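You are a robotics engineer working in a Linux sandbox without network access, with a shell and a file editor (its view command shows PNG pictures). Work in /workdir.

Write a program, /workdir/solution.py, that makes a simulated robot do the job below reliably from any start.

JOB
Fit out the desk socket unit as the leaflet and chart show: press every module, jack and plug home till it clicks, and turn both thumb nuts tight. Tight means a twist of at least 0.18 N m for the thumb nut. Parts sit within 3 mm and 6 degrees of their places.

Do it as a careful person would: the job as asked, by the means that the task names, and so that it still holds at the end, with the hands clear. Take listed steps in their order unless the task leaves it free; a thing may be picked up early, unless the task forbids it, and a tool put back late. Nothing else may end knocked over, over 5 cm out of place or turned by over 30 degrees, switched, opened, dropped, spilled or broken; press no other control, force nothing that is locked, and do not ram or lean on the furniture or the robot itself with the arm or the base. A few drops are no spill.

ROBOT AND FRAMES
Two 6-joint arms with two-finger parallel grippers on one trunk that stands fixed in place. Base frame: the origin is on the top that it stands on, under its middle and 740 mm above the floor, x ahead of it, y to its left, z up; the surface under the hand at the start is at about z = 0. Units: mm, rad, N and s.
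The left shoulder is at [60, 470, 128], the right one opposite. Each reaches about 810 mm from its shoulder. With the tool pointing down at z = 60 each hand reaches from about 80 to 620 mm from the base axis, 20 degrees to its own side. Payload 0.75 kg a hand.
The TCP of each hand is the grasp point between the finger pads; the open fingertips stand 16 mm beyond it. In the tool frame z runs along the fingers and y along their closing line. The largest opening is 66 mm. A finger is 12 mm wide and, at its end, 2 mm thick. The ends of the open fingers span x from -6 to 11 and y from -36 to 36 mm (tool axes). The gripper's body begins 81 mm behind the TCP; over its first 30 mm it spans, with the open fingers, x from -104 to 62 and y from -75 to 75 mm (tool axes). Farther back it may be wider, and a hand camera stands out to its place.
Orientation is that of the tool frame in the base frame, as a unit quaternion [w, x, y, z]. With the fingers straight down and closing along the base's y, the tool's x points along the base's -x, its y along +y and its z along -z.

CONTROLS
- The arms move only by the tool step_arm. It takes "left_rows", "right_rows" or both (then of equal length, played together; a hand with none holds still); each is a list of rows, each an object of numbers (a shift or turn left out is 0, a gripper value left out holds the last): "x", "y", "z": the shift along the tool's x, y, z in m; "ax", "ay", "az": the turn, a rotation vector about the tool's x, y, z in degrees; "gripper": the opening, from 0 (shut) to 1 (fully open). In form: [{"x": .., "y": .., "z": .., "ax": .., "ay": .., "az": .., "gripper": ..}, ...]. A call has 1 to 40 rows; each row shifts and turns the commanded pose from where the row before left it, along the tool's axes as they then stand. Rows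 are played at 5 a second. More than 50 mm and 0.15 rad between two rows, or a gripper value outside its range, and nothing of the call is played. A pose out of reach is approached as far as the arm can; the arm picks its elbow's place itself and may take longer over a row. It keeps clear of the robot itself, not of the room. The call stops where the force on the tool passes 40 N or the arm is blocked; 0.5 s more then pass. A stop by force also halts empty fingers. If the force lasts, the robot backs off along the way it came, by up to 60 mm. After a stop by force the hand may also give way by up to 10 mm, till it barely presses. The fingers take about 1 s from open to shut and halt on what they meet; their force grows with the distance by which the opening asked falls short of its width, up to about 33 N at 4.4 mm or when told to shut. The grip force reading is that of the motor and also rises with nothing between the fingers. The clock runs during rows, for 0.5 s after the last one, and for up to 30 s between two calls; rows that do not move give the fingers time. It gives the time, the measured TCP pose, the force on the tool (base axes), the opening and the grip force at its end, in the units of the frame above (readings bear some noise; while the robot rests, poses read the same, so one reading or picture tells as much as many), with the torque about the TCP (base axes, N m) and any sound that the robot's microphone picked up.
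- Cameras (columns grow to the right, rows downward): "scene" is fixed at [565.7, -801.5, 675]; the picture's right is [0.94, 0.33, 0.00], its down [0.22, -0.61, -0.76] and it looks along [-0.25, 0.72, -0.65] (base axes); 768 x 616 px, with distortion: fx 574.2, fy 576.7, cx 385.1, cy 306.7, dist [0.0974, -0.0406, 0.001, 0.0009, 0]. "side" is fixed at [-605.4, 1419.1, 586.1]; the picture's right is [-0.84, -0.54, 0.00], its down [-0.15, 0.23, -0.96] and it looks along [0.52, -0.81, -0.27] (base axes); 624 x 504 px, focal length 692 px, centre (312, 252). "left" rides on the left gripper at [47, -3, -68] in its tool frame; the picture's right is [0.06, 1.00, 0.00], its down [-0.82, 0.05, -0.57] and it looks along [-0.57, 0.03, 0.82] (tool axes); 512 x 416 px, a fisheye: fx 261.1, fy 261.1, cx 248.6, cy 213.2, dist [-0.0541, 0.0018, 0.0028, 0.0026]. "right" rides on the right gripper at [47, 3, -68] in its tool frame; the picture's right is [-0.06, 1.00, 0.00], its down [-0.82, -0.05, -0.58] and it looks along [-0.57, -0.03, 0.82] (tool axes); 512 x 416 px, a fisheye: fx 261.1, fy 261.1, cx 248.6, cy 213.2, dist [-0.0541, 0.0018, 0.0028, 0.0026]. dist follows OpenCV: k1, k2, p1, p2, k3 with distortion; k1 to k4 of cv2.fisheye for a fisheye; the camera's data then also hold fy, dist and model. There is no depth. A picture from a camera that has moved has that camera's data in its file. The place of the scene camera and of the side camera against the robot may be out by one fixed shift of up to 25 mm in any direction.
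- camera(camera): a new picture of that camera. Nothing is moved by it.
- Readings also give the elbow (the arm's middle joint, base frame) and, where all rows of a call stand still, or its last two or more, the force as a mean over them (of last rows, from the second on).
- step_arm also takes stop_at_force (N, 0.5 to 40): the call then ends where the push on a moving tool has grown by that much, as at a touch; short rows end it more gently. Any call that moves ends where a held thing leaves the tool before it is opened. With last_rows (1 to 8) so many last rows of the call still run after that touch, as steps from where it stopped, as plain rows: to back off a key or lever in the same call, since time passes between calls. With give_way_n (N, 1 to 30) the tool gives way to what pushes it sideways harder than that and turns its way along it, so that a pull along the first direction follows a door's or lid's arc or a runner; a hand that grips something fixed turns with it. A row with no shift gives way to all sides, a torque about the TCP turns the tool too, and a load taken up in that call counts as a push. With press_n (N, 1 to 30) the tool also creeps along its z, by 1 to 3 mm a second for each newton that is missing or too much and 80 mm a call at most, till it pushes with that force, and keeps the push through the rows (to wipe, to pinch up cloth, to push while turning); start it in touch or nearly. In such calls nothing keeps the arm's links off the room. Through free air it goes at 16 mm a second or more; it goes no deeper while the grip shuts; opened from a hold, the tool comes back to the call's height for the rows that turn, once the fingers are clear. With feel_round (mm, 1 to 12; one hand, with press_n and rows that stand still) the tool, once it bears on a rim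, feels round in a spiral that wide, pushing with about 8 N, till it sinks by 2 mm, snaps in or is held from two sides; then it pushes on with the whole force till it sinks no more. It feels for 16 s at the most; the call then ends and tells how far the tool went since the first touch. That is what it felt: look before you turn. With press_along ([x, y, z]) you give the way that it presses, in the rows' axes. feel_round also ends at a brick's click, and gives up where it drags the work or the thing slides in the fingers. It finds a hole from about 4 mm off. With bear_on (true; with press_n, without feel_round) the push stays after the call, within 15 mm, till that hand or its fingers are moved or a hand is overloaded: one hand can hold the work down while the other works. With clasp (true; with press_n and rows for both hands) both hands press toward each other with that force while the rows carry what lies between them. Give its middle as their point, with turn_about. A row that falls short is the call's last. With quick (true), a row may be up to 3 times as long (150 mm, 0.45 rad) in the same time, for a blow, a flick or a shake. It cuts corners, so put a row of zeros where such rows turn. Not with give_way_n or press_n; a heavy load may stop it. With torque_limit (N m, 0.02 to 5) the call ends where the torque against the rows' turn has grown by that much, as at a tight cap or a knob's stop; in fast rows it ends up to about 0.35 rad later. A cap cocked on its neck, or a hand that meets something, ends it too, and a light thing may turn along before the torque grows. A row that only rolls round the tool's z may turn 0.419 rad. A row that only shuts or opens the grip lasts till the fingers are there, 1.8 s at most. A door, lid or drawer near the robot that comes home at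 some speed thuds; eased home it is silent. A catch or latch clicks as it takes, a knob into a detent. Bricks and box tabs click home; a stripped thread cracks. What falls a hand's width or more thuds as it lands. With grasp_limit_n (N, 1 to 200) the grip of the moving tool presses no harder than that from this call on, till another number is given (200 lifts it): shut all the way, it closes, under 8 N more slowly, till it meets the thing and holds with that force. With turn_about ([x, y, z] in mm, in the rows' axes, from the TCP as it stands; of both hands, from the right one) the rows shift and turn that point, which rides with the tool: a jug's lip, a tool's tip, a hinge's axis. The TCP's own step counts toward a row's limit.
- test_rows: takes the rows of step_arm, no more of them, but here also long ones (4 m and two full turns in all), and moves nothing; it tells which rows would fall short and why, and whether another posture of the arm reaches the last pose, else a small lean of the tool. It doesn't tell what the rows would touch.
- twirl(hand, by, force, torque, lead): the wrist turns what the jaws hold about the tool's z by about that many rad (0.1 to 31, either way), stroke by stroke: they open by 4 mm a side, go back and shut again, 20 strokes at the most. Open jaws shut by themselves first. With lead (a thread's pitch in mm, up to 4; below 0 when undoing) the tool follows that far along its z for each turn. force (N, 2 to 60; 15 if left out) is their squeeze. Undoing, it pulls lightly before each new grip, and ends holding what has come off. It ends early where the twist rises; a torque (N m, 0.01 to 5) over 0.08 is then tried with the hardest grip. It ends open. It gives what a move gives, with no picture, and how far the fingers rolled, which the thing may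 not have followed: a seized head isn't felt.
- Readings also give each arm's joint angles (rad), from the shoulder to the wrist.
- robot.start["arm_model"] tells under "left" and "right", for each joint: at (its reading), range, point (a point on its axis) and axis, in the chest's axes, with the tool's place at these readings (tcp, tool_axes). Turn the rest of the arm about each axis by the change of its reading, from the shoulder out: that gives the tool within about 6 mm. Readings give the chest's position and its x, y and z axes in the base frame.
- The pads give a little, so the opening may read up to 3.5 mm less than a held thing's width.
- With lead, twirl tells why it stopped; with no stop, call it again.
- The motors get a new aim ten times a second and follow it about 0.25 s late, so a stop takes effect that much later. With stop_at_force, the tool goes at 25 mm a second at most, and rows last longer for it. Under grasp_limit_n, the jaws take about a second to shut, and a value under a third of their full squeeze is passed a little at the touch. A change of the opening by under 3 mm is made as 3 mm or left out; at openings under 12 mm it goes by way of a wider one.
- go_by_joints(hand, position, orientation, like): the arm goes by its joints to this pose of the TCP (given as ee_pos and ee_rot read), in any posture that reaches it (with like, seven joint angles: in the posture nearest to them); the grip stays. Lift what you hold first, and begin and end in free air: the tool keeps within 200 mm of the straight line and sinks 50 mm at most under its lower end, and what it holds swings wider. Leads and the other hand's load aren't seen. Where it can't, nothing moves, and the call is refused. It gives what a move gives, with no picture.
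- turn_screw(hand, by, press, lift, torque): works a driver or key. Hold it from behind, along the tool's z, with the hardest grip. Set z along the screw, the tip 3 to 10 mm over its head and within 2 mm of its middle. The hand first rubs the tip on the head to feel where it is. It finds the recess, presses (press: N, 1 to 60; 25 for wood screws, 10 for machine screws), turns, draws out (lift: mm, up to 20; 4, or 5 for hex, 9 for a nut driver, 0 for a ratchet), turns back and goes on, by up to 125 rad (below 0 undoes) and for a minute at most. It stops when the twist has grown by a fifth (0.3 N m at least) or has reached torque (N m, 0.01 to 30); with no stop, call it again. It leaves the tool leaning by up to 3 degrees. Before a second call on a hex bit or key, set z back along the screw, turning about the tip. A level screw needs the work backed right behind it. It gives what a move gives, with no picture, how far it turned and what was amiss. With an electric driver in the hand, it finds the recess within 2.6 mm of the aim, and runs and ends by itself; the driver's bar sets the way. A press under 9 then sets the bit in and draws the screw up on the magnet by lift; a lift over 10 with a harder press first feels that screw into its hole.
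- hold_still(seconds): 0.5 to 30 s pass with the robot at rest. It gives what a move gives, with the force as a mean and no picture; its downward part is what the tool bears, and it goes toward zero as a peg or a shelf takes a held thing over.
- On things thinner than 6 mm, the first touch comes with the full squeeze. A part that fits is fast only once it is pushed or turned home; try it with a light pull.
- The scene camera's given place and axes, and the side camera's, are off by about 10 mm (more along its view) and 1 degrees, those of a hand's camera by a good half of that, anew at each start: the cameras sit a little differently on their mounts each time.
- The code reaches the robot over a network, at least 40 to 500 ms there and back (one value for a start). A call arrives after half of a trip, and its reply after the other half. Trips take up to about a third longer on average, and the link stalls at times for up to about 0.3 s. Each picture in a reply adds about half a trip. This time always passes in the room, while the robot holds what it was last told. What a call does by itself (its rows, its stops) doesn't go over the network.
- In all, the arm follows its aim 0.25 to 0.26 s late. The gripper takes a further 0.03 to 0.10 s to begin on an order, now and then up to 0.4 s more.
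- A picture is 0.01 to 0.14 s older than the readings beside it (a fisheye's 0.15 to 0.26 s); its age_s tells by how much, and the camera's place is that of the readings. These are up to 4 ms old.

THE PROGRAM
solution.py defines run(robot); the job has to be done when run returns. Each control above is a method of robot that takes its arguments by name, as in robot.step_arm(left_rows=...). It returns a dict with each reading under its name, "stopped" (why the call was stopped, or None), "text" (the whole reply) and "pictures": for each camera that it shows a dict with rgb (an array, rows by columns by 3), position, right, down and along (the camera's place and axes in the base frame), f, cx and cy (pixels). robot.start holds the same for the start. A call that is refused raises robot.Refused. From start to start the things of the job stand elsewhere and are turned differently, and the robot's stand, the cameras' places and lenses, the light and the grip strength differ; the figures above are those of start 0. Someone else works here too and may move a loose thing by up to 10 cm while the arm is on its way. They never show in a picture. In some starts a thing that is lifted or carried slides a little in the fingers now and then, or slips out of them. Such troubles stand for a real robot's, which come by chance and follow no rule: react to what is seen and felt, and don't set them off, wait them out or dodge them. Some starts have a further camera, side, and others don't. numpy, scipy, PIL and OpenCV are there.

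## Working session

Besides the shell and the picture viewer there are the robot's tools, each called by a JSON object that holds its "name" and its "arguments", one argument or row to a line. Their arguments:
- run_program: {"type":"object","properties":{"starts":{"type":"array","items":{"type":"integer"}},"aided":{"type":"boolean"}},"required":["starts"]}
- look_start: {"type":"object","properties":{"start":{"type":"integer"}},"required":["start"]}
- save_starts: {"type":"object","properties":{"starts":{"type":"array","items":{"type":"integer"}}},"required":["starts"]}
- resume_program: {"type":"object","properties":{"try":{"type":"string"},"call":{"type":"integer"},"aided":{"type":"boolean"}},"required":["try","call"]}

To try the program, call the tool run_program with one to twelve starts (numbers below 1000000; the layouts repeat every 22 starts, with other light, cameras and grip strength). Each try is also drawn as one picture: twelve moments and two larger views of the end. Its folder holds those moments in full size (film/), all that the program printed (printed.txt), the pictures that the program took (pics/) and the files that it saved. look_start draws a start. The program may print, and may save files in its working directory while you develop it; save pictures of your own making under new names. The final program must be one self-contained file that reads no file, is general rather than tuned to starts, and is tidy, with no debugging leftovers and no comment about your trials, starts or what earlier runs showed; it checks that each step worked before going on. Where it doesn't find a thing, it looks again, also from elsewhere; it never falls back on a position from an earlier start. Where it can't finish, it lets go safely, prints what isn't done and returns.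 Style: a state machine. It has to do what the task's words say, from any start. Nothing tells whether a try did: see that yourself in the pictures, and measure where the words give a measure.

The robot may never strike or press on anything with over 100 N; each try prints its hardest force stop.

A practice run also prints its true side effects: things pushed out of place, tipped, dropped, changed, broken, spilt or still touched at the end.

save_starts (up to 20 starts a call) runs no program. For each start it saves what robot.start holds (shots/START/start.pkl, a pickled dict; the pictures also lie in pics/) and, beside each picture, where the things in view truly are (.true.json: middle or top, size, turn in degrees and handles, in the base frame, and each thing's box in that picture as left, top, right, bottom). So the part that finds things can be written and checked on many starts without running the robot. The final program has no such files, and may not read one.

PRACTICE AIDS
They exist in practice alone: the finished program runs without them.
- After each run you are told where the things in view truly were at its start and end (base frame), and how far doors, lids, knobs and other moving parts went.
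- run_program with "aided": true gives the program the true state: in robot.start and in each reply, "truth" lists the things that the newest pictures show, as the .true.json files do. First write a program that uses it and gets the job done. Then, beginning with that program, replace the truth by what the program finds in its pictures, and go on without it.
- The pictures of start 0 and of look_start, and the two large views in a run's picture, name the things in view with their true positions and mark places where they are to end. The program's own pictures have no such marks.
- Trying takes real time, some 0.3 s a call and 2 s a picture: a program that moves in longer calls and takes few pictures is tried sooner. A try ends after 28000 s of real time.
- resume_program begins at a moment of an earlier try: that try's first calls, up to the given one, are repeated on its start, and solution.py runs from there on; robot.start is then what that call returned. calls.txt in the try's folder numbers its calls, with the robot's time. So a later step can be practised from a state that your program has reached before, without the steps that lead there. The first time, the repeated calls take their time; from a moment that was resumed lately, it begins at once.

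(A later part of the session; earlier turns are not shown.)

```bash
cd /workdir && cat src/h_find.py src/e_rcontrol.py
```

```text
# ---------------------------------------------------------------- finding things in pictures

GRID = 4.0
GROUND = np.stack(np.meshgrid(np.arange(-70, 640, GRID), np.arange(-660, 661, GRID), [0.0], indexing="ij"), -1)[:, :, 0]


def terrain(points, shapes):
    """The height of what is known under points of the table."""
    height = np.zeros(points.shape[:-1])
    for shape, T in shapes:
        if T[2, 2] > 0.99:
            local = apply(inv(T), points)[..., :2]
            for lo, hi in shape.boxes:
                inside = ((local > lo[:2]) & (local < hi[:2])).all(-1)
                height[inside] = np.maximum(height[inside], T[2, 3] + hi[2])
    return height


def shown(view, points, others):
    """Which points the view shows."""
    out = view.is_free(view.project(points))
    out[out] = ~hidden(view, points[out], others)
    return out


def read_table(view, room):
    """Note the table's tint in a view: all colours are told against it."""
    points = level_shifts(220, 12, 480) + (230, 0, 1)
    points = points[norm(points - view.T[:3, 3], axis=1) < 380]
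    points = points[shown(view, points, room.shapes())]
    if len(points) > 40:
        room.table_tints[view.hand] = np.median(tints(view, view.project(points)), 0)
    view.table = room.table_tints[view.hand]


def good_views(views, point, others, count):
    """The nearest views that show a point, from unlike sides."""
    around = point + np.array([(0, 0, 0), (9, 0, 3), (-9, 0, 3), (0, 9, 3), (0, -9, 3)])
    costs = {}
    for view in views:
        if norm(view.T[:3, 3] - point) < 420:
            share = shown(view, around, others).mean()
            if share > 0.3:
                costs[view] = norm(view.T[:3, 3] - point) / share ** 0.7 * (1 + (norm(view.project(point) - view.centre) / 330) ** 4)
    chosen = []
    while costs and len(chosen) < count:
        chosen.append(min(costs, key=costs.get))
        side = unit(chosen[-1].T[:3, 3] - point)
        costs = {v: c * (1 + 0.3 * math.exp(-(angle_to(unit(v.T[:3, 3] - point), side) / 25) ** 2))
                 for v, c in costs.items() if v is not chosen[-1]}
    return chosen


class Votes:
    """Over the table: how much the views agree that there is something of each colour at a height above what is known."""

    def __init__(self, views, others, unit_pose, height):
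        self.ground = terrain(GROUND, others)
        points = GROUND + EZ * (self.ground[..., None] + height)
        self.maps = {name: np.zeros(self.ground.shape) for name in COLOURS}
        total = np.full(self.ground.shape, 0.05)
        for view in views:
            distance = norm(points - view.T[:3, 3], axis=2)
            seen = distance < 420
            seen[seen] = shown(view, points[seen], others)
            weight = (250 / np.maximum(distance[seen], 150)) ** 3
            total[seen] += weight
            for name, share in colour_shares(view, view.project(points[seen])).items():
                self.maps[name][seen] += share * weight
        local = apply(inv(unit_pose), GROUND)[..., :2]
        for name in self.maps:
            self.maps[name] *= ((local > TABLE[0]) & (local < TABLE[1])).all(-1) / total

    def spots(self, colours, size, count, taken):
        """The likeliest places, apart from those taken, for a thing of some colours and about a size: points on what it would lie on."""
        votes = sum(self.maps[colour] * np.where(self.ground > 0, 0.5 if colour in NEUTRAL else 1, 1) for colour in colours)
        for shape, T in taken:
            hull = cv2.convexHull(np.round((apply(T, shape.corners)[:, 1::-1] - GROUND[0, 0, 1::-1]) / GRID).astype(np.int32))
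            cv2.fillConvexPoly(votes, hull, 0)
            cv2.polylines(votes, [hull], True, 0, 3)
        inner = cv2.GaussianBlur(votes, (0, 0), size / 4 / GRID)
        rating = inner - 0.9 * cv2.GaussianBlur(votes, (0, 0), size / 1.3 / GRID)
        peaks = np.argwhere((rating == cv2.dilate(rating, np.ones((7, 7)))) & (rating > 0.07))
        peaks = peaks[np.argsort(-rating[tuple(peaks.T)])][:count]
        return [GROUND[i, j] + EZ * np.median(self.ground[max(i - 1, 0):i + 2, max(j - 1, 0):j + 2]) for i, j in peaks]


def face_error(view, shape, T, others):
    """How unlike a module's upper face is to what the view shows, and how much the view counts.

    Marks where it should be plain count in full; a hole that is not dark counts less, as light may fall into it."""
    normal, plain, marked = max(shape.faces, key=lambda face: T[2, :3] @ face[0])
    plain, marked = apply(T, plain), apply(T, marked)
    squareness = T[:3, :3] @ normal @ unit(view.T[:3, 3] - plain.mean(0))
    points = np.concatenate([plain, marked])
    seen = shown(view, points, others)
    if squareness < 0.5 or seen.mean() < 0.7:
        return 0.0, 0.0
    tint, marked = tints(view, view.project(points[seen])), np.flatnonzero(seen) >= len(plain)
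    off = tint - np.median(tint[~marked], 0)
    red = np.clip((off[:, 0] - 0.2) / 0.15, 0, 1)
    dark = np.clip((-off[:, 2] - 0.25) / 0.15, 0, 1) * (1 - red)
    wanted, unwanted = (red, dark) if shape.rocker else (dark, red)
    missing = max(0.6 - wanted[marked].mean(), 0) if marked.any() else 0
    return (unwanted + wanted * ~marked).mean() + missing / 6, squareness ** 8


def merit_of(views, thing, T, others):
    """How well a thing at T explains the views (0 to 1): by its edges, its colour inside and not outside, and its face."""
    shape, merits, weights, faces = thing.shape, [0.0], [3.0], [(0.0, 0.01)]
    for view in views:
        own = fit_shape([view], shape, T, firm(0.7, 0.2), others, reaches=(3,), most=200)
        inner = apply(own.T, shape.inner)
        inner = view.project(inner[shown(view, inner, others)])
        if own.seen < 8 or len(inner) < 10:
            continue
        outline = view.project(apply(own.T, shape.corners))
        ways = rot_z(circle_steps(10))[:, :2, 0]
        ring = outline[(outline @ ways.T).argmax(0)] + 3.5 * ways
        ring = np.concatenate([ring * k + np.roll(ring, 1, 0) * (1 - k) for k in (0.2, 0.5, 0.8)])
        shares, outside = colour_shares(view, inner), colour_shares(view, ring)[thing.colour]
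        inside = shares[thing.colour] + shape.rocker * shares["red"]
        merits.append(0.5 * own.score + 0.5 * min(inside.mean() / 0.6, 1) - 0.25 * (outside * view.is_free(ring)).mean())
        weights.append(own.seen)
        if shape.faces:
            faces.append(face_error(view, shape, own.T, others))
    errors, counts = np.transpose(faces)
    return np.average(merits, weights=weights) - 1.5 * np.average(errors, weights=counts)


def settle(views, thing, starts, others):
    """Fit a thing from several starts, as it rests there or, where several views clearly tell so, as leaning. Sets the fit's merit."""
    fits, shape, reaches = [], thing.shape, (6, 4, 2.5)
    for start in starts:
        lever, lowest = start[:3, :3] @ shape.middle, apply(start, shape.corners)[:, 2].min()
        fit = level = fit_shape(views, shape, start, firm((5, 5, 0.3), (0.5, 0.5, 10), lever=lever), others, reaches, most=200)
        if len(views) > 1:
            leaning = fit_shape(views, shape, level.T, firm(4, 9, lever=lever), others, reaches, start, most=200)
            if (leaning.score > level.score + 0.04 and angle_to(leaning.T[2, :3], start[2, :3]) > 4
                    and apply(leaning.T, shape.corners)[:, 2].min() > min(lowest - 1.5, 2.5)):
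                fit = leaning
        fit.merit = merit_of(views, thing, fit.T, others) - 0.02 * (fit is not level)
        fits.append(fit)
    return max(fits, key=lambda fit: fit.merit)


def fit_in_hole(views, thing, bottom, heights, others):
    """Fit a thing that stands in a hole, at one of some heights over the pose bottom or near the first. Sets the fit's merit."""
    poses = shifted(bottom, np.outer(heights, EZ))
    starts = [poses[0]] + best_starts(views, thing.shape, poses, level_shifts(0.5, 0.5), 3, others, 150, 2)
    fits = [fit_shape(views, thing.shape, T, firm((0.4, 0.4, 0.3 + 1.7 * (len(poses) > 1)), 1.2), others, (4, 3, 2), most=300) for T in starts]
    for fit in fits:
        fit.merit = merit_of(views, thing, fit.T, others)
    return max(fits, key=lambda fit: fit.merit + fit.score + 0.04 * (fit is fits[0]))


SURE, CREDIBLE, LIKELY = 0.7, 0.62, 0.5
LEANS = [np.eye(3)] + [tipped(axis, degrees) for axis in (0, 1) for degrees in (-12, 12)]


def examine(views, thing, spot, others, usual):
    """The best fit of a thing that lies about a spot, in its usual way or else in any other."""
    views, best, shape = good_views(views, spot + EZ * 12, others, 4), Fit(None), thing.shape
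    others = [(s, T) for s, T in others if norm(apply(T, s.middle) - spot) < s.radius + 130]
    key = (usual, *np.round(spot / 10), *(view.number for view in views[:2]))
    if key in thing.examined:
        return best
    thing.examined.add(key)
    for R in (thing.kind.rests[:1] if usual else thing.kind.rests) if views else ():
        span = 360 / thing.turns if abs(R[2, 2]) > 0.99 else 360
        yaws = pose(spot, rot_z(rad(np.arange(0, span, 12.0 if span > 20 else span))))
        poses = [T @ thing.resting(lean @ R) for T in yaws for lean in (LEANS[:1] if usual or shape.faces else LEANS)]
        fit = settle(views, thing, best_starts(views[:3], shape, poses, level_shifts(8 + shape.radius / 6, 2.5), 3 if usual else 5, others, 100), others)
        if shape.faces and fit.merit > 0:
            fit = max(fit, settle(views, thing, [fit.T @ pose(R=tipped(2, 90))], others), key=lambda f: f.merit)
        fit.merit -= (0.1 if shape.faces else 0.02) * (R is not thing.kind.rests[0])
        best = max(best, fit, key=lambda f: f.merit)
    return best


def find_things(views, things, room, usual, hints=()):
    """Give a pose to those of the things that the views show, where that is better than the one they have."""
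    fixed, votes = room.shapes([t for t in room.things if not (t.home or t.kind is FRAME)]), {}
    for thing in things:
        holes = [(room.unit @ thing.slot, [0])] if thing.slot is not None else []
        holes += [(room.seats(thing)[0], thing.heights)] if thing.offered else []
        for bottom, heights in holes:
            others = room.shapes([thing])
            fit = fit_in_hole(good_views(views, apply(bottom, thing.shape.middle), others, 4), thing, bottom, heights, others)
            if fit.merit > CREDIBLE and thing.merit < SURE:
                thing.pose, thing.merit, thing.entered = fit.T, max(fit.merit, SURE), len(heights) > 1
    for large, colour in itertools.product((True, False), COLOURS):
        group = [t for t in things if t.merit < SURE and t.colour == colour and bool(t.shape.faces) == large]
        if not group:
            continue
        if large not in votes:
            votes[large] = Votes(views, fixed, room.unit, 36 if large else 6)
        taken = [(t.shape, t.pose) for t in room.placed(group) if not (t.home or t.kind is FRAME)]
        colours = [colour] + ["red"] * any(t.shape.rocker for t in group)
        spots = votes[large].spots(colours, 45 if large else min(t.shape.radius for t in group) * 1.2, len(group) + 3, taken)
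        others = room.shapes(group)
        fits = [(settle(good_views(views, t.middle, others, 4), t, [t.pose], others), t) for t in group if t.pose is not None]
        rated = [(fit.merit, fit.T, t) for fit, t in fits if fit.merit > LIKELY]
        for spot, as_usual in [(spot, True) for spot in hints if not large] + [(spot, usual) for spot in spots]:
            if sum(merit > SURE for merit, _, _ in share_out(rated)) == len(group):
                break
            fits = [(examine(views, t, spot, others, as_usual), t) for t in group]
            rated += [(fit.merit, fit.T, t) for fit, t in fits if fit.merit > LIKELY]
        for thing in group:
            thing.pose, thing.merit = None, 0.0
        for merit, T, thing in share_out(rated):
            thing.pose, thing.merit = T, merit


def share_out(rated):
    """Of (merit, pose, thing), the best, with no thing twice and no two in one place."""
    kept = []
    for merit, T, thing in sorted(rated, key=lambda r: -r[0] - r[2].shape.radius / 300):
        middle = apply(T, thing.shape.middle)
        if all(thing is not t and norm(middle - apply(S, t.shape.middle)) > 0.5 * (t.shape.radius + thing.shape.radius) for _, S, t in kept):
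            kept.append((merit, T, thing))
    return kept


def find_boards(views, room):
    """The two boards that lean behind the frame."""
    room.furniture = []
    for shape, y in BOARDS:
        T = room.unit @ pose((190, y, 1), rot_y(-BOARD_LEAN))
        near = [v for v in views if shown(v, apply(T, shape.points), room.shapes()).mean() > 0.35]
        near = sorted(near, key=lambda v: norm(v.T[:3, 3] - T[:3, 3]))[:5]
        starts = best_starts(near, shape, turned(T, T[:3, 3], np.arange(-14, 15, 2)), level_shifts(60, 4), 8, room.shapes(), 60, 12)
        fit = best_fit(near, shape, starts, firm((10, 10, 1), (0.5, 2, 4)), room.shapes(), reaches=(8, 5, 3), most=150)
        room.furniture.append((shape, fit.T if fit.score > 0.4 else shifted(T, -40 * EX)))
        log("board %.2f" % fit.score)


def find_frame(views, frame, room, around, reach, turn):
    frame.pose, others = None, room.shapes([frame])
    near = [v for y in (-140, 140) for v in good_views(views, apply(around, (0, y, 14)), others, 2)]
    starts = best_starts(near, frame.shape, turned(around, around[:3, 3], np.arange(-turn, turn + 1, 2)), level_shifts(reach, 3), 4, others, 90)
    fit = best_fit(near, frame.shape, starts, firm((8, 8, 4), (3, 3, 3)), others, reaches=(8, 5, 3, 2), most=300)
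    frame.merit = fit.score
    if fit.score > LIKELY:
        frame.pose = fit.T


# ---------------------------------------------------------------- moving the arms

class Trouble(Exception):
    """A step did not go as it should."""


def friction(hand, q):
    """How far each joint hangs from its command, and how far it trails it when it moves (rad)."""
    load = weight_torques(*chain(hand, q))[1]
    return np.array([0, 1 + 2 * load, 7, 0, 0, 0]) / 1000, np.array([2.3, 4.5 + 0.8 * abs(load), 7.3, 2, 2, 1.5]) / 1000


STIFFNESS = np.array([60, 265, 227, 40, 60, 10.0])
EMPTY = 1.8


class Arm:
    """One arm: its readings, the command that it is believed to hold, and its load with its pose in the tool's axes."""

    def __init__(self, hand, start):
        self.hand = hand
        self.offset, self.offset_sums = np.zeros(6), (np.eye(6) * 0.02, np.zeros(6))
        self.read(start)
        self.geometry = Geometry(hand, inv(forward(hand, self.q)) @ View(start["pictures"][hand]).T)
        self.command, self.bias, self.lean = self.q.copy(), np.zeros((2, 6)), np.zeros(6)
        self.load, self.grasp, self.held_width = None, None, 0.0

    def read(self, reply):
        angles = np.delete(reply[self.hand + "_joint angles"], 2)
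        self.reading = pose(reply[self.hand + "_ee_pos"], forward(self.hand, angles)[:3, :3])
        self.q = backward(self.hand, shifted(self.reading, self.offset[:3] + self.reading[:3, :3] @ self.offset[3:]))
        self.width, self.squeeze = reply[self.hand + "_width"], reply[self.hand + "_finger_force"]
        self.force, self.torque = np.array(reply[self.hand + "_ft_force"]), np.array(reply[self.hand + "_torque"])

    def read_picture(self, view):
        """Take the finer pose that comes with a picture, and learn how the plain readings differ from it."""
        T = view.T @ inv(self.geometry.given_mount)
        self.q = backward(self.hand, T)
        A, gap = np.c_[np.eye(3), T[:3, :3]], T[:3, 3] - self.reading[:3, 3]
        if norm(gap - A @ self.offset) < 4:
            self.offset_sums = self.offset_sums[0] + A.T @ A, self.offset_sums[1] + A.T @ gap
            self.offset = np.linalg.solve(*self.offset_sums)

    @property
    def tool(self):
        return self.geometry.tool(self.q)

    def joints(self, T):
        q = self.geometry.joints(T)
        if np.isnan(q).any():
            raise Trouble("a pose is out of reach")
        return q

    def line(self, A, B, step=10.0):
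        """Joint angles along the straight way between two tool poses."""
        d = difference(B, A)
        n = max(1, math.ceil(max(norm(d[:3]) / step, norm(d[3:]) / (step * 0.006))))
        return [self.joints(nudged(A, d * i / n)) for i in range(1, n + 1)]

    def through(self, stops):
        """Joint angles, closely spaced, from here through the stops."""
        way = [self.q]
        for stop in stops:
            way += list(np.linspace(way[-1], stop, 2 + int(np.abs((stop - way[-1]) * (1, 1, 1, 0.5, 0.5, 0.3)).max() / 0.025))[1:])
        return np.array(way)

    def paced(self, way, gaps):
        """One set of joint angles a row along a way: slower at both ends and where the gaps to other things are small."""
        T = forward(self.hand, way)
        lengths = np.maximum(norm(np.diff(T[:, :3, 3], axis=0), axis=1) / 38, norm(np.diff(T[:, :3, :3], axis=0), axis=(1, 2)) / 0.18)
        along = np.r_[0, np.cumsum(lengths / np.clip(np.minimum(gaps[1:], gaps[:-1]) / 24, 0.25, 1) + 1e-6)]
        steps = np.r_[0.6, np.ones(max(0, math.ceil(along[-1] - 1.45))), 0.6, 0.25]
        marks = np.cumsum(steps) / steps.sum() * along[-1]
        return list(np.array([np.interp(marks, along, column) for column in way.T]).T)

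    def commands(self, way):
        """The commands that make the joints follow a way despite their friction, ending with that friction relaxed."""
        self.lean, last, out = np.zeros(6), self.q, []
        for q in way:
            self.lean = np.clip(self.lean + (q - last) / 0.0015, -1, 1)
            hang, trail = friction(self.hand, q)
            out.append(q - hang + self.bias.mean(0) + (trail + (self.bias[1] - self.bias[0]) / 2) * self.lean)
            last = q
        return out + [out[-1], last - hang + self.bias.mean(0)]

    def learn(self, goal):
        """After a slow move: note by how much each joint misses its goal when it comes from this side, and less so from the other."""
        self.bias += (goal - self.q) * (0.8 + 0.2 * np.outer((-1, 1), self.lean))

    def bearing(self, point, force):
        """The command that makes the soft joints, from where they are, bear on a point with a force (N)."""
        points, axes, _ = chain(self.hand, self.q)
        return self.q - friction(self.hand, self.q)[0] + self.bias.mean(0) + np.cross(axes, point - points) @ force / 1000 / STIFFNESS

    def rows(self, commands):
        """Rows of step_arm that lead through the commands; a step too long for one row is split."""
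        rows, here = [], forward(self.hand, self.command)
        for command in commands:
            goal = forward(self.hand, command)
            d = difference(goal, here)
            n = max(1, math.ceil(norm(d[:3]) / 49), math.ceil(norm(d[3:]) / 0.148))
            for _ in range(n):
                then = nudged(here, d / n)
                step = inv(here) @ then
                rows.append(dict(zip(("x", "y", "z", "ax", "ay", "az"),
                                     np.r_[step[:3, 3] / 1000, np.degrees(log_rot(step[:3, :3]))].tolist())))
                here = then
        self.command = commands[-1] if commands else self.command
        return rows


class Body:
    """The robot's calls, with both arms' readings kept up to date."""

    def __init__(self, robot):
        self.robot = robot
        self.arms = {hand: Arm(hand, robot.start) for hand in HANDS}
        self.text, self.stopped, self.sounds, self.pictures = "", None, [], 0
        for arm in self.arms.values():
            self.relax(arm)

    def call(self, name, **arguments):
        try:
            reply = getattr(self.robot, name)(**arguments)
        except self.robot.Refused as refusal:
            log("REFUSED", name, refusal)
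            raise Trouble(f"the robot refused: {refusal}") from None
        for arm in self.arms.values():
            arm.read(reply)
        self.text, self.stopped = self.text + reply["text"], reply["stopped"]
        self.sounds += re.findall(r"snap|pop|click", " ".join(re.findall(r"heard:(.*)", reply["text"])))

    def relax(self, arm):
        """Command an arm to stay just where it is, so that it presses on nothing and its command is known again."""
        arm.command, arm.bias, stopped = arm.q - friction(arm.hand, arm.q)[0], np.zeros((2, 6)), self.stopped
        T = forward(arm.hand, arm.command)
        with contextlib.suppress(Trouble):
            self.call("go_by_joints", hand=arm.hand, position=(apply(T, -arm.offset[3:]) - arm.offset[:3]).tolist(),
                      orientation=np.roll(Rotation.from_matrix(T[:3, :3]).as_quat(), 1).tolist(), like=np.insert(arm.q, 2, 0).tolist())
        self.stopped = stopped

    def play(self, commands, widths=None, **options):
        """Play each arm's commands together. Returns whether all ran to their end."""
        rows = {arm: arm.rows(own) for arm, own in commands.items()}
        count = max(map(len, rows.values()))
        for arm, own in rows.items():
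            own += [{"x": 0.0} for _ in range(count - len(own))]
            if widths and arm in widths:
                own[0]["gripper"] = min(1.0, widths[arm] / OPENING)
        self.text = ""
        for i in range(0, count, 40):
            self.call("step_arm", **{arm.hand + "_rows": own[i:i + 40] for arm, own in rows.items()}, **options)
            whole = not self.stopped and "out of reach" not in self.text
            if not whole or "press_n" in options:
                for arm in rows:
                    self.relax(arm)
            if any(arm.load and arm.width < EMPTY for arm in self.arms.values()):
                raise Trouble("a thing left the fingers")
            if not whole:
                return False
        return True

    def follow(self, ways, widths=None, slow=True):
        """Follow ways through free air. Where the arms come to rest after a slow move tells of their friction."""
        if not self.play({arm: arm.commands(way) for arm, way in ways.items()}, widths):
            raise Trouble(f"a move was cut short: {self.stopped or 'out of reach'}")
        for arm, way in ways.items():
            log("   off", arm.hand[0], (forward(arm.hand, arm.q) - forward(arm.hand, way[-1]))[:3, 3], arm=arm, way=way, slow=slow)
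            if slow:
                arm.learn(way[-1])
            else:
                arm.bias[:] = 0

    def roll(self, arm, angle, step, **options):
        """Turn the hand about its own axis. Returns whether it went all the way."""
        count = math.ceil(abs(angle) / step)
        self.call("step_arm", **{arm.hand + "_rows": [{"az": math.degrees(angle / count)}] * count}, **options)
        arm.command = arm.command - np.eye(6)[5] * SIDE[arm.hand] * angle
        if self.stopped:
            self.relax(arm)
        return not self.stopped

    def look(self, arm):
        view = View(self.robot.camera(camera=arm.hand)["pictures"][arm.hand])
        geometry, self.pictures = arm.geometry, self.pictures + 1
        arm.read_picture(view)
        view.number, view.hand, view.q, view.opening, view.tool = self.pictures, arm.hand, arm.q, arm.width, arm.tool
        view.T = view.tool @ geometry.eye
        view.unmasked = view.free.copy()
        mask_own_fingers(view, geometry.eye, arm.width)
        return view
```

```bash
cd /workdir && cat src/b_vision.py
```

```text
# ---------------------------------------------------------------- pictures

TONES = 100
FAINT = 0.045


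class View:
    """One picture, in logarithmic tones, with its lens. T is the camera's pose (x right, y down, z along)."""

    def __init__(self, picture):
        self.height, self.width = picture["rgb"].shape[:2]
        self.focal = np.array([picture["f"], picture.get("fy", picture["f"])], float)
        self.centre = np.array([picture["cx"], picture["cy"]], float)
        self.dist = np.array(picture.get("dist", np.zeros(5)), float)
        self.fisheye = picture.get("model") == "fisheye"
        u, _, vt = np.linalg.svd(np.array([picture["right"], picture["down"], picture["along"]], float).T)
        self.T = pose(picture["position"], u @ vt)
        tone = cv2.GaussianBlur(np.log1p(picture["rgb"].astype(np.float32) / 24), (0, 0), 0.6)
        self.tone = np.round(tone * TONES).astype(np.uint8)
        self.maps = None
        self.free = np.zeros((self.height, self.width), np.uint8)
        self.free[3:-3, 3:-3] = 1
        if self.fisheye:
            y, x = np.ogrid[:self.height, :self.width]
            self.free[np.hypot(x - self.centre[0], y - self.centre[1]) > 262] = 0

    def pixels(self, P):
        """Pixels of points given in the camera's axes."""
        k = self.dist
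        if self.fisheye:
            r = np.hypot(P[..., 0], P[..., 1]) + 1e-9
            t = np.arctan2(r, P[..., 2])
            s = np.minimum(t * t, 2.0)
            xy = P[..., :2] * (t * (1 + s * (k[0] + s * (k[1] + s * (k[2] + s * k[3])))) / r)[..., None]
        else:
            xy = P[..., :2] / np.maximum(P[..., 2:], 1.0)
            x, y = xy[..., 0], xy[..., 1]
            s = np.minimum(x * x + y * y, 1.2)
            gain = 1 + s * (k[0] + s * (k[1] + s * k[4]))
            xy = np.stack([x * gain + 2 * k[2] * x * y + k[3] * (s + 2 * x * x),
                           y * gain + 2 * k[3] * x * y + k[2] * (s + 2 * y * y)], -1)
        return xy * self.focal + self.centre

    def project(self, P):
        return self.pixels((np.asarray(P, float) - self.T[:3, 3]) @ self.T[:3, :3])

    def rays(self, uv):
        """Unit rays through pixels, in the outer axes."""
        uv = np.asarray(uv, float).reshape(-1, 1, 2)
        K = np.array([[self.focal[0], 0, self.centre[0]], [0, self.focal[1], self.centre[1]], [0, 0, 1]])
        undo = cv2.fisheye.undistortPoints if self.fisheye else cv2.undistortPoints
        xy = undo(uv, K, self.dist).reshape(-1, 2)
        return unit(np.c_[xy, np.ones(len(xy))]) @ self.T[:3, :3].T

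    def on_plane(self, uv, z):
        d = self.rays(uv)
        return self.T[:3, 3] + d * ((z - self.T[2, 3]) / np.minimum(d[:, 2], -1e-3))[:, None]

    def is_free(self, uv):
        u = np.clip(uv[..., 0] + 0.5, 0, self.width - 1).astype(int)
        v = np.clip(uv[..., 1] + 0.5, 0, self.height - 1).astype(int)
        return self.free[v, u] > 0


def sample(image, uv):
    """Bilinear values of an image at pixels of any array shape."""
    flat = np.asarray(uv, np.float32).reshape(-1, 2)
    n = len(flat)
    padded = np.zeros((-(-max(n, 1) // 256) * 256, 2), np.float32)
    padded[:n] = flat
    out = cv2.remap(image, padded.reshape(-1, 256, 2), None, cv2.INTER_LINEAR, borderMode=cv2.BORDER_REPLICATE)
    return out.reshape(len(padded), -1)[:n].reshape(uv.shape[:-1] + image.shape[2:]).astype(np.float32)


# ---------------------------------------------------------------- shapes

SHARP, CONTOUR, CREASE = range(3)


def box_corners(boxes):
    return np.stack([boxes[:, pick, (0, 1, 2)] for pick in np.ndindex(2, 2, 2)], 1)


class Shape:
    """A rigid thing: points on its edges for finding it, and boxes that fill it.

    A sharp edge shows when either of its faces does, a contour when just one does, a crease when both do."""

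    def __init__(self, pitch):
        self.pitch = pitch
        self.rows, self.boxes, self.cores = [], [], []
        self.faces, self.rocker = [], False

    def edge(self, a, b, n1, n2=None, weight=1.0, style=SHARP):
        a, b = np.array(a, float), np.array(b, float)
        n = max(1, round(norm(b - a) / self.pitch))
        for i in range(n):
            self.rows.append(np.r_[a + (b - a) * (i + 0.5) / n, unit(b - a), n1, n1 if n2 is None else n2, weight, style])

    def solid(self, lo, hi, inset=0.2):
        self.boxes.append(np.array([lo, hi], float))
        self.cores.append(self.boxes[-1] + [[inset], [-inset]])

    def box(self, lo, hi, skip=(), solid=True, radius=0.0, weight=1.0):
        """A box with its twelve edges, less those of the faces named in skip (as "-z")."""
        corners = np.array([lo, hi], float) + [[radius], [-radius]]
        for axis in range(3):
            i, j = [k for k in range(3) if k != axis]
            for si, sj in ((0, 0), (0, 1), (1, 0), (1, 1)):
                if "-+"[si] + "xyz"[i] in skip or "-+"[sj] + "xyz"[j] in skip:
                    continue
                ends = corners.copy()
                ends[:, i], ends[:, j] = corners[si, i], corners[sj, j]
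                n1, n2 = np.eye(3)[i] * (2 * si - 1), np.eye(3)[j] * (2 * sj - 1)
                if not radius:
                    self.edge(*ends, n1, n2, weight)
                    continue
                fan = [n1 * math.cos(a) + n2 * math.sin(a) for a in np.linspace(0, math.pi / 2, 7)]
                for k in (1, 3, 5):
                    self.edge(*(ends + radius * fan[k]), fan[k - 1], fan[k + 1], weight, CONTOUR)
                self.edge(*(ends + radius * fan[3]), n1, n2, weight * 0.3, CREASE)
        if solid:
            self.solid(lo, hi, 0.2 + 0.33 * radius)

    def block(self, sx, sy, z0, z1, **options):
        self.box((-sx / 2, -sy / 2, z0), (sx / 2, sy / 2, z1), **options)

    def outline(self, points, normal, weight=1.0):
        for a, b in zip(points, np.roll(points, -1, axis=0)):
            self.edge(a, b, normal, weight=weight)

    def rectangle(self, x, y, z, sx, sy, weight=1.0, up=1):
        self.outline([(x + i * sx / 2, y + j * sy / 2, z) for i, j in ((-1, -1), (1, -1), (1, 1), (-1, 1))], EZ * up, weight)

    def circle(self, x, y, z, diameter, weight=1.0, up=1, rim=False):
        n = max(12, round(math.pi * diameter / self.pitch))
        for a in (np.arange(n) + 0.5) * 2 * math.pi / n:
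            out = rot_z(a)[:, 0]
            self.rows.append(np.r_[np.array([x, y, z]) + out * diameter / 2, np.cross(EZ, out), EZ * up,
                                   out if rim else EZ * up, weight, SHARP])

    def cylinder(self, x, y, z0, z1, diameter, rims=(1, -1), weight=1.0):
        for up in rims:
            self.circle(x, y, z1 if up > 0 else z0, diameter, weight, up, rim=True)
        step = 2 * math.pi / (24 if diameter > 10 else 12)
        for a in np.arange(0, 2 * math.pi - 1e-6, step):
            p = np.array([x, y, 0]) + rot_z(a)[:, 0] * diameter / 2
            self.edge(p + EZ * z0, p + EZ * z1, rot_z(a - step / 2)[:, 0], rot_z(a + step / 2)[:, 0], weight, CONTOUR)
        for a in (0.25, 0.6, 0.97, 1.32) if diameter > 10 else (0.785,):
            u, v = math.cos(a) * diameter / 2, math.sin(a) * diameter / 2
            self.solid((x - u, y - v, z0), (x + u, y + v, z1))

    def done(self):
        rows = np.array(self.rows)
        self.points, self.tangents, self.n1, self.n2 = (rows[:, i:i + 3].copy() for i in (0, 3, 6, 9))
        self.weights, self.styles = rows[:, 12].copy(), rows[:, 13].astype(int)
        self.boxes, self.cores = np.array(self.boxes), np.array(self.cores)
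        self.lo, self.hi = self.boxes[:, 0].min(0), self.boxes[:, 1].max(0)
        self.middle, self.radius = (self.lo + self.hi) / 2, norm(self.hi - self.lo) / 2
        self.corners = box_corners(self.boxes).reshape(-1, 3)
        sizes = self.boxes[:, 1] - self.boxes[:, 0]
        pick = np.searchsorted(np.cumsum(sizes.prod(1)), (np.arange(60) + 0.5) / 60 * sizes.prod(1).sum())
        scatter = np.outer(np.arange(60), (0.8192, 0.6710, 0.5497)) % 1 - 0.5
        self.inner = self.boxes.mean(1)[pick] + scatter * np.maximum(sizes[pick] - 3, 0)
        del self.rows
        return self

    def facing(self, eye):
        """Which edge points are turned to an eye given in the shape's axes."""
        d = unit(eye - self.points)
        c1, c2 = (d * self.n1).sum(1), (d * self.n2).sum(1)
        return np.choose(self.styles, [np.maximum(c1, c2) > 0.08, (c1 > 0) != (c2 > 0), np.minimum(c1, c2) > 0.15])


def joined(parts, reach):
    """One shape from the edges near the origin of several, given as (shape, pose) and square to each other."""
    whole = Shape(2)
    for shape, T in parts:
        R = T[:3, :3].T
        rows = np.c_[apply(T, shape.points), shape.tangents @ R, shape.n1 @ R, shape.n2 @ R, shape.weights * shape.pitch / 2, shape.styles]
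        whole.rows += list(rows[norm(rows[:, :3], axis=1) < reach])
        whole.boxes += list(np.sort(apply(T, shape.boxes), axis=1))
        whole.cores += list(np.sort(apply(T, shape.cores), axis=1))
    return whole.done()


def shaded(eye, points, boxes):
    """Which points have one of the boxes between them and the eye (all in the same axes)."""
    if not len(points):
        return np.zeros(0, bool)
    d = (points - eye).astype(np.float32)
    d[np.abs(d) < 1e-6] = 1e-6
    near, far = np.zeros((len(points), len(boxes)), np.float32), np.ones((len(points), len(boxes)), np.float32)
    lo, hi = (boxes[:, 0] - eye).astype(np.float32), (boxes[:, 1] - eye).astype(np.float32)
    for k in range(3):
        t0, t1 = lo[:, k] / d[:, k:k + 1], hi[:, k] / d[:, k:k + 1]
        near, far = np.maximum(near, np.minimum(t0, t1)), np.minimum(far, np.maximum(t0, t1))
    return (near < far).any(1)


def in_sight(view, points, others):
    """Those of the other things, given as (shape, pose), that are near the lines from the camera to the points."""
    if not len(points) or not others:
        return []
    middle, eye = points.mean(0), view.T[:3, 3]
    line = middle - eye
    centres = np.array([T[:3, :3] @ shape.middle + T[:3, 3] for shape, T in others]) - eye
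    off = norm(centres - np.clip(centres @ line / (line @ line), 0, 1)[:, None] * line, axis=1) - norm(points - middle, axis=1).max()
    return [other for other, distance in zip(others, off) if distance < other[0].radius]


def hidden(view, points, others):
    """Which points lie behind one of the other things."""
    out = np.zeros(len(points), bool)
    for shape, T in in_sight(view, points, others):
        back = inv(T)
        eye, local = apply(back, view.T[:3, 3]), apply(back, points)
        maybe = np.flatnonzero(shaded(eye, local, np.array([[shape.lo - 1, shape.hi + 1]])))
        out[maybe] |= shaded(eye, local[maybe], shape.cores)
    return out


def seen_points(view, shape, T, others=(), most=600):
    """Indices of the edge points of a shape at T that the view shows."""
    eye = apply(inv(T), view.T[:3, 3])
    index = np.flatnonzero(shape.facing(eye))
    index = index[view.is_free(view.project(apply(T, shape.points[index])))]
    if len(index) > most:
        index = index[np.linspace(0, len(index) - 1, most).astype(int)]
    index = index[~shaded(eye, shape.points[index], shape.cores)]
    return index[~hidden(view, apply(T, shape.points[index]), others)]


# ---------------------------------------------------------------- fitting a shape to the edges of pictures

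class Edges:
    """The steps of brightness that a view has across the edges of a shape at one pose."""

    def __init__(self, view, shape, T, index, reach):
        self.view = view
        local = shape.points[index]
        P = apply(T, local)
        uv = view.project(P)
        along = view.project(P + shape.tangents[index] @ T[:3, :3].T * 0.2) - uv
        length = norm(along, axis=1)
        along /= length[:, None] + 1e-9
        self.local, self.uv, self.across = local, uv, along[:, ::-1] * (1, -1)
        self.weight = shape.weights[index] * np.minimum(length * 5 * shape.pitch / 2, 1.0)
        self.index = index
        half = int(math.ceil(reach / 0.75)) + 2
        steps = np.arange(-half, half + 1) * 0.75
        grid = uv[:, None] + self.across[:, None] * steps[:, None]
        profile = sum(sample(view.tone, grid + along[:, None] * s) for s in (-1.2, 0, 1.2)) / (3 * TONES)
        slope = norm(profile[:, 2:] - profile[:, :-2], axis=2) * (view.is_free(grid[:, 1:-1]))
        a, b, c = slope[:, :-2], slope[:, 1:-1], slope[:, 2:]
        peak = np.where((b > a) & (b >= c) & (a > 0) & (c > 0), b, 0)
        offset = steps[2:-2] + 0.75 * np.clip(0.5 * (a - c) / np.minimum(a - 2 * b + c, -1e-6), -0.5, 0.5)
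        best = np.argsort(-peak, axis=1)[:, :4]
        self.offset = np.take_along_axis(offset, best, 1)
        strength = np.take_along_axis(peak, best, 1) ** 2
        self.strength = strength / (strength + FAINT ** 2)

    def misfit(self, T, spread):
        """For each point: the way to the likeliest step (pixels), how sure that is, and the pixels' gradient."""
        P = apply(T, self.local)
        uv = self.view.project(P)
        gap = self.offset - ((uv - self.uv) * self.across).sum(1)[:, None]
        trust = self.strength / (1 + (gap / spread) ** 2) ** 2
        pick = trust.argmax(1)[:, None]
        gradient = ((self.view.project(P + np.eye(3)[:, None] * 0.1) - uv) * self.across).sum(2).T * 10
        return np.take_along_axis(gap, pick, 1)[:, 0], np.take_along_axis(trust, pick, 1)[:, 0], gradient, P


class Fit:
    """A fitted pose with its score (0 to 1), the weight of edge seen and the information in the pictures."""

    def __init__(self, T, score=0.0, seen=0.0, information=None):
        self.T, self.score, self.seen, self.information, self.merit = T, score, seen, information, 0.0


def fit_shape(views, shape, T, firmness, others=(), reaches=(6, 3, 2), anchor=None, most=600):
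    """Move a shape from T until its edges lie on those of the views.

    firmness is the information (6 x 6, for a nudge of the pose) that ties it to anchor."""
    anchor = T if anchor is None else anchor
    fit = Fit(T)
    for reach in reaches:
        sets = [Edges(v, shape, T, seen_points(v, shape, T, others, most), reach) for v in views]
        sets = [e for e in sets if len(e.local) > 5]
        if not sets:
            return Fit(T)
        for spread in (reach * 0.7, reach * 0.5, max(reach * 0.35, 0.8)):
            H, g, hit, total = np.zeros((6, 6)), np.zeros(6), 0.0, 0.0
            for edges in sets:
                gap, trust, gradient, P = edges.misfit(T, spread)
                J = np.c_[gradient, np.cross(P - T[:3, 3], gradient)]
                w = trust * edges.weight / max(spread, 1.0) ** 2
                H += J.T @ (J * w[:, None])
                g += J.T @ (gap * w)
                hit, total = hit + (trust * edges.weight).sum(), total + edges.weight.sum()
            T = nudged(T, np.linalg.solve(H + firmness, g + firmness @ difference(anchor, T)))
        fit = Fit(T, hit / max(total, 1e-6), total, H)
    return fit


def firm(shift, turn, R=np.eye(3), lever=(0, 0, 0)):
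    """Information for standard deviations in mm and degrees along the axes R, at a point that lies at lever from the origin."""
    sd = np.r_[np.broadcast_to(shift, 3), np.radians(np.broadcast_to(turn, 3))]
    carry = np.eye(6)
    carry[:3, 3:] = np.cross(np.eye(3), lever).T
    carry = np.kron(np.eye(2), R.T) @ carry
    return carry.T @ np.diag(1 / sd ** 2) @ carry


# ---------------------------------------------------------------- searching for a shape

def edge_maps(view):
    """For eight directions, how much of an edge runs that way near each pixel of the picture at half size."""
    if view.maps is None:
        gx, gy = (cv2.Sobel(view.tone, cv2.CV_32F, i, 1 - i, scale=0.19 / TONES) for i in (1, 0))
        xx, yy, xy = (gx * gx).sum(2), (gy * gy).sum(2), (gx * gy).sum(2)
        power = xx + yy
        level = power / (power + (1.3 * FAINT) ** 2) * view.free
        c, s = (xx - yy) / (power + 1e-9), 2 * xy / (power + 1e-9)
        maps = [cv2.GaussianBlur(level * (np.maximum(c * math.cos(a) + s * math.sin(a), 0) ** 2 - 0.15), (0, 0), 1.2)[::2, ::2]
                for a in circle_steps(45)]
        view.maps = np.clip(np.array(maps) * 127, -127, 127).astype(np.int8)
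    return view.maps


def scan(views, shape, T, shifts, others=(), most=70):
    """How well a shape's outline lies on the edges of the views at each of many shifts from T."""
    scores, total = np.zeros(len(shifts)), 1e-6
    for view in views:
        maps, index = edge_maps(view), seen_points(view, shape, T, others, most)
        P = apply(T, shape.points[index])
        along = view.project(P + shape.tangents[index] @ T[:3, :3].T * 0.2) - view.project(P)
        weight = shape.weights[index] * np.minimum(norm(along, axis=1) * 2.5 * shape.pitch, 1.0)
        way = np.round(np.arctan2(-along[:, 0], along[:, 1]) / (math.pi / 8)).astype(int) % 8
        local, moves = (a.astype(np.float32) for a in (apply(inv(view.T), P), shifts @ view.T[:3, :3]))
        for i in range(0, len(shifts), 400):
            uv = (view.pixels(local + moves[i:i + 400, None]) / 2 + 0.5).astype(int)
            scores[i:i + 400] += maps[way, np.clip(uv[..., 1], 0, maps.shape[1] - 1), np.clip(uv[..., 0], 0, maps.shape[2] - 1)] @ weight
        total += 127 * weight.sum()
    return scores / total


def level_shifts(reach, step, reach_y=None):
    """A square grid of shifts along x and y."""
    xs, ys = (np.arange(-(r // step), r // step + 1) * step for r in (reach, reach_y or reach))
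    return np.stack(np.meshgrid(xs, ys, [0.0]), -1).reshape(-1, 3)


def best_starts(views, shape, poses, shifts, count, others=(), most=70, apart=4.0):
    """The few poses, unlike each other, that the scans of the given ones rate best."""
    rated = []
    for T in poses:
        scores = scan(views, shape, T, shifts, others, most)
        rated += [(scores[i], shifted(T, shifts[i])) for i in np.argsort(-scores)[:1 + len(shifts) // 100]]
    starts = []
    for _, T in sorted(rated, key=lambda r: -r[0]):
        if len(starts) < count and all(np.abs(apply(T, shape.corners) - apply(S, shape.corners)).max() > apart for S in starts):
            starts.append(T)
    return starts


def best_fit(views, shape, starts, firmness, others=(), **options):
    return max((fit_shape(views, shape, T, firmness, others, **options) for T in starts), key=lambda fit: fit.score)


def turned(T, point, degrees):
    """T turned about the upright through a point, by each of some angles."""
    return pose(point, rot_z(rad(degrees))) @ pose(-np.asarray(point)) @ T


# ---------------------------------------------------------------- colours

# Red less green, blue less green and brightness, in logarithmic tones against the table's: each a mean and a spread.
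COLOURS = {"table": ((0, 0, -0.1), (0.025, 0.028, 0.35)), "white": ((-0.035, 0.08, 0.12), (0.025, 0.03, 0.25)),
           "grey": ((-0.06, 0.125, -0.25), (0.025, 0.03, 0.25)), "red": ((0.66, 0.05, -0.6), (0.18, 0.06, 0.3)),
           "black": ((-0.04, 0.1, -0.95), (0.03, 0.045, 0.35)), "yellow": ((0.14, -0.62, -0.15), (0.07, 0.24, 0.3)),
           "orange": ((0.46, -0.35, -0.3), (0.08, 0.16, 0.28)), "green": ((-0.5, -0.24, -0.48), (0.19, 0.12, 0.3)),
           "purple": ((0.21, 0.6, -0.32), (0.07, 0.16, 0.28))}
NEUTRAL = ("white", "grey", "black")


def tints(view, uv):
    tone = sample(view.tone, uv) / TONES
    return np.stack([tone[..., 0] - tone[..., 1], tone[..., 2] - tone[..., 1], tone.mean(-1)], -1)


def colour_shares(view, uv):
    """For pixels, how likely each colour is: a dict of arrays."""
    tint = tints(view, uv) - view.table
    odds = {name: np.exp(-0.5 * (((tint - mean) / spread) ** 2).sum(-1)) for name, (mean, spread) in COLOURS.items()}
    total = sum(odds.values()) + 0.003
    shares = {name: value / total for name, value in odds.items()}
    plain = sum(shares[name] for name in NEUTRAL)
    return {name: 0.45 * plain + 0.55 * share if name in NEUTRAL else share for name, share in shares.items()}
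```

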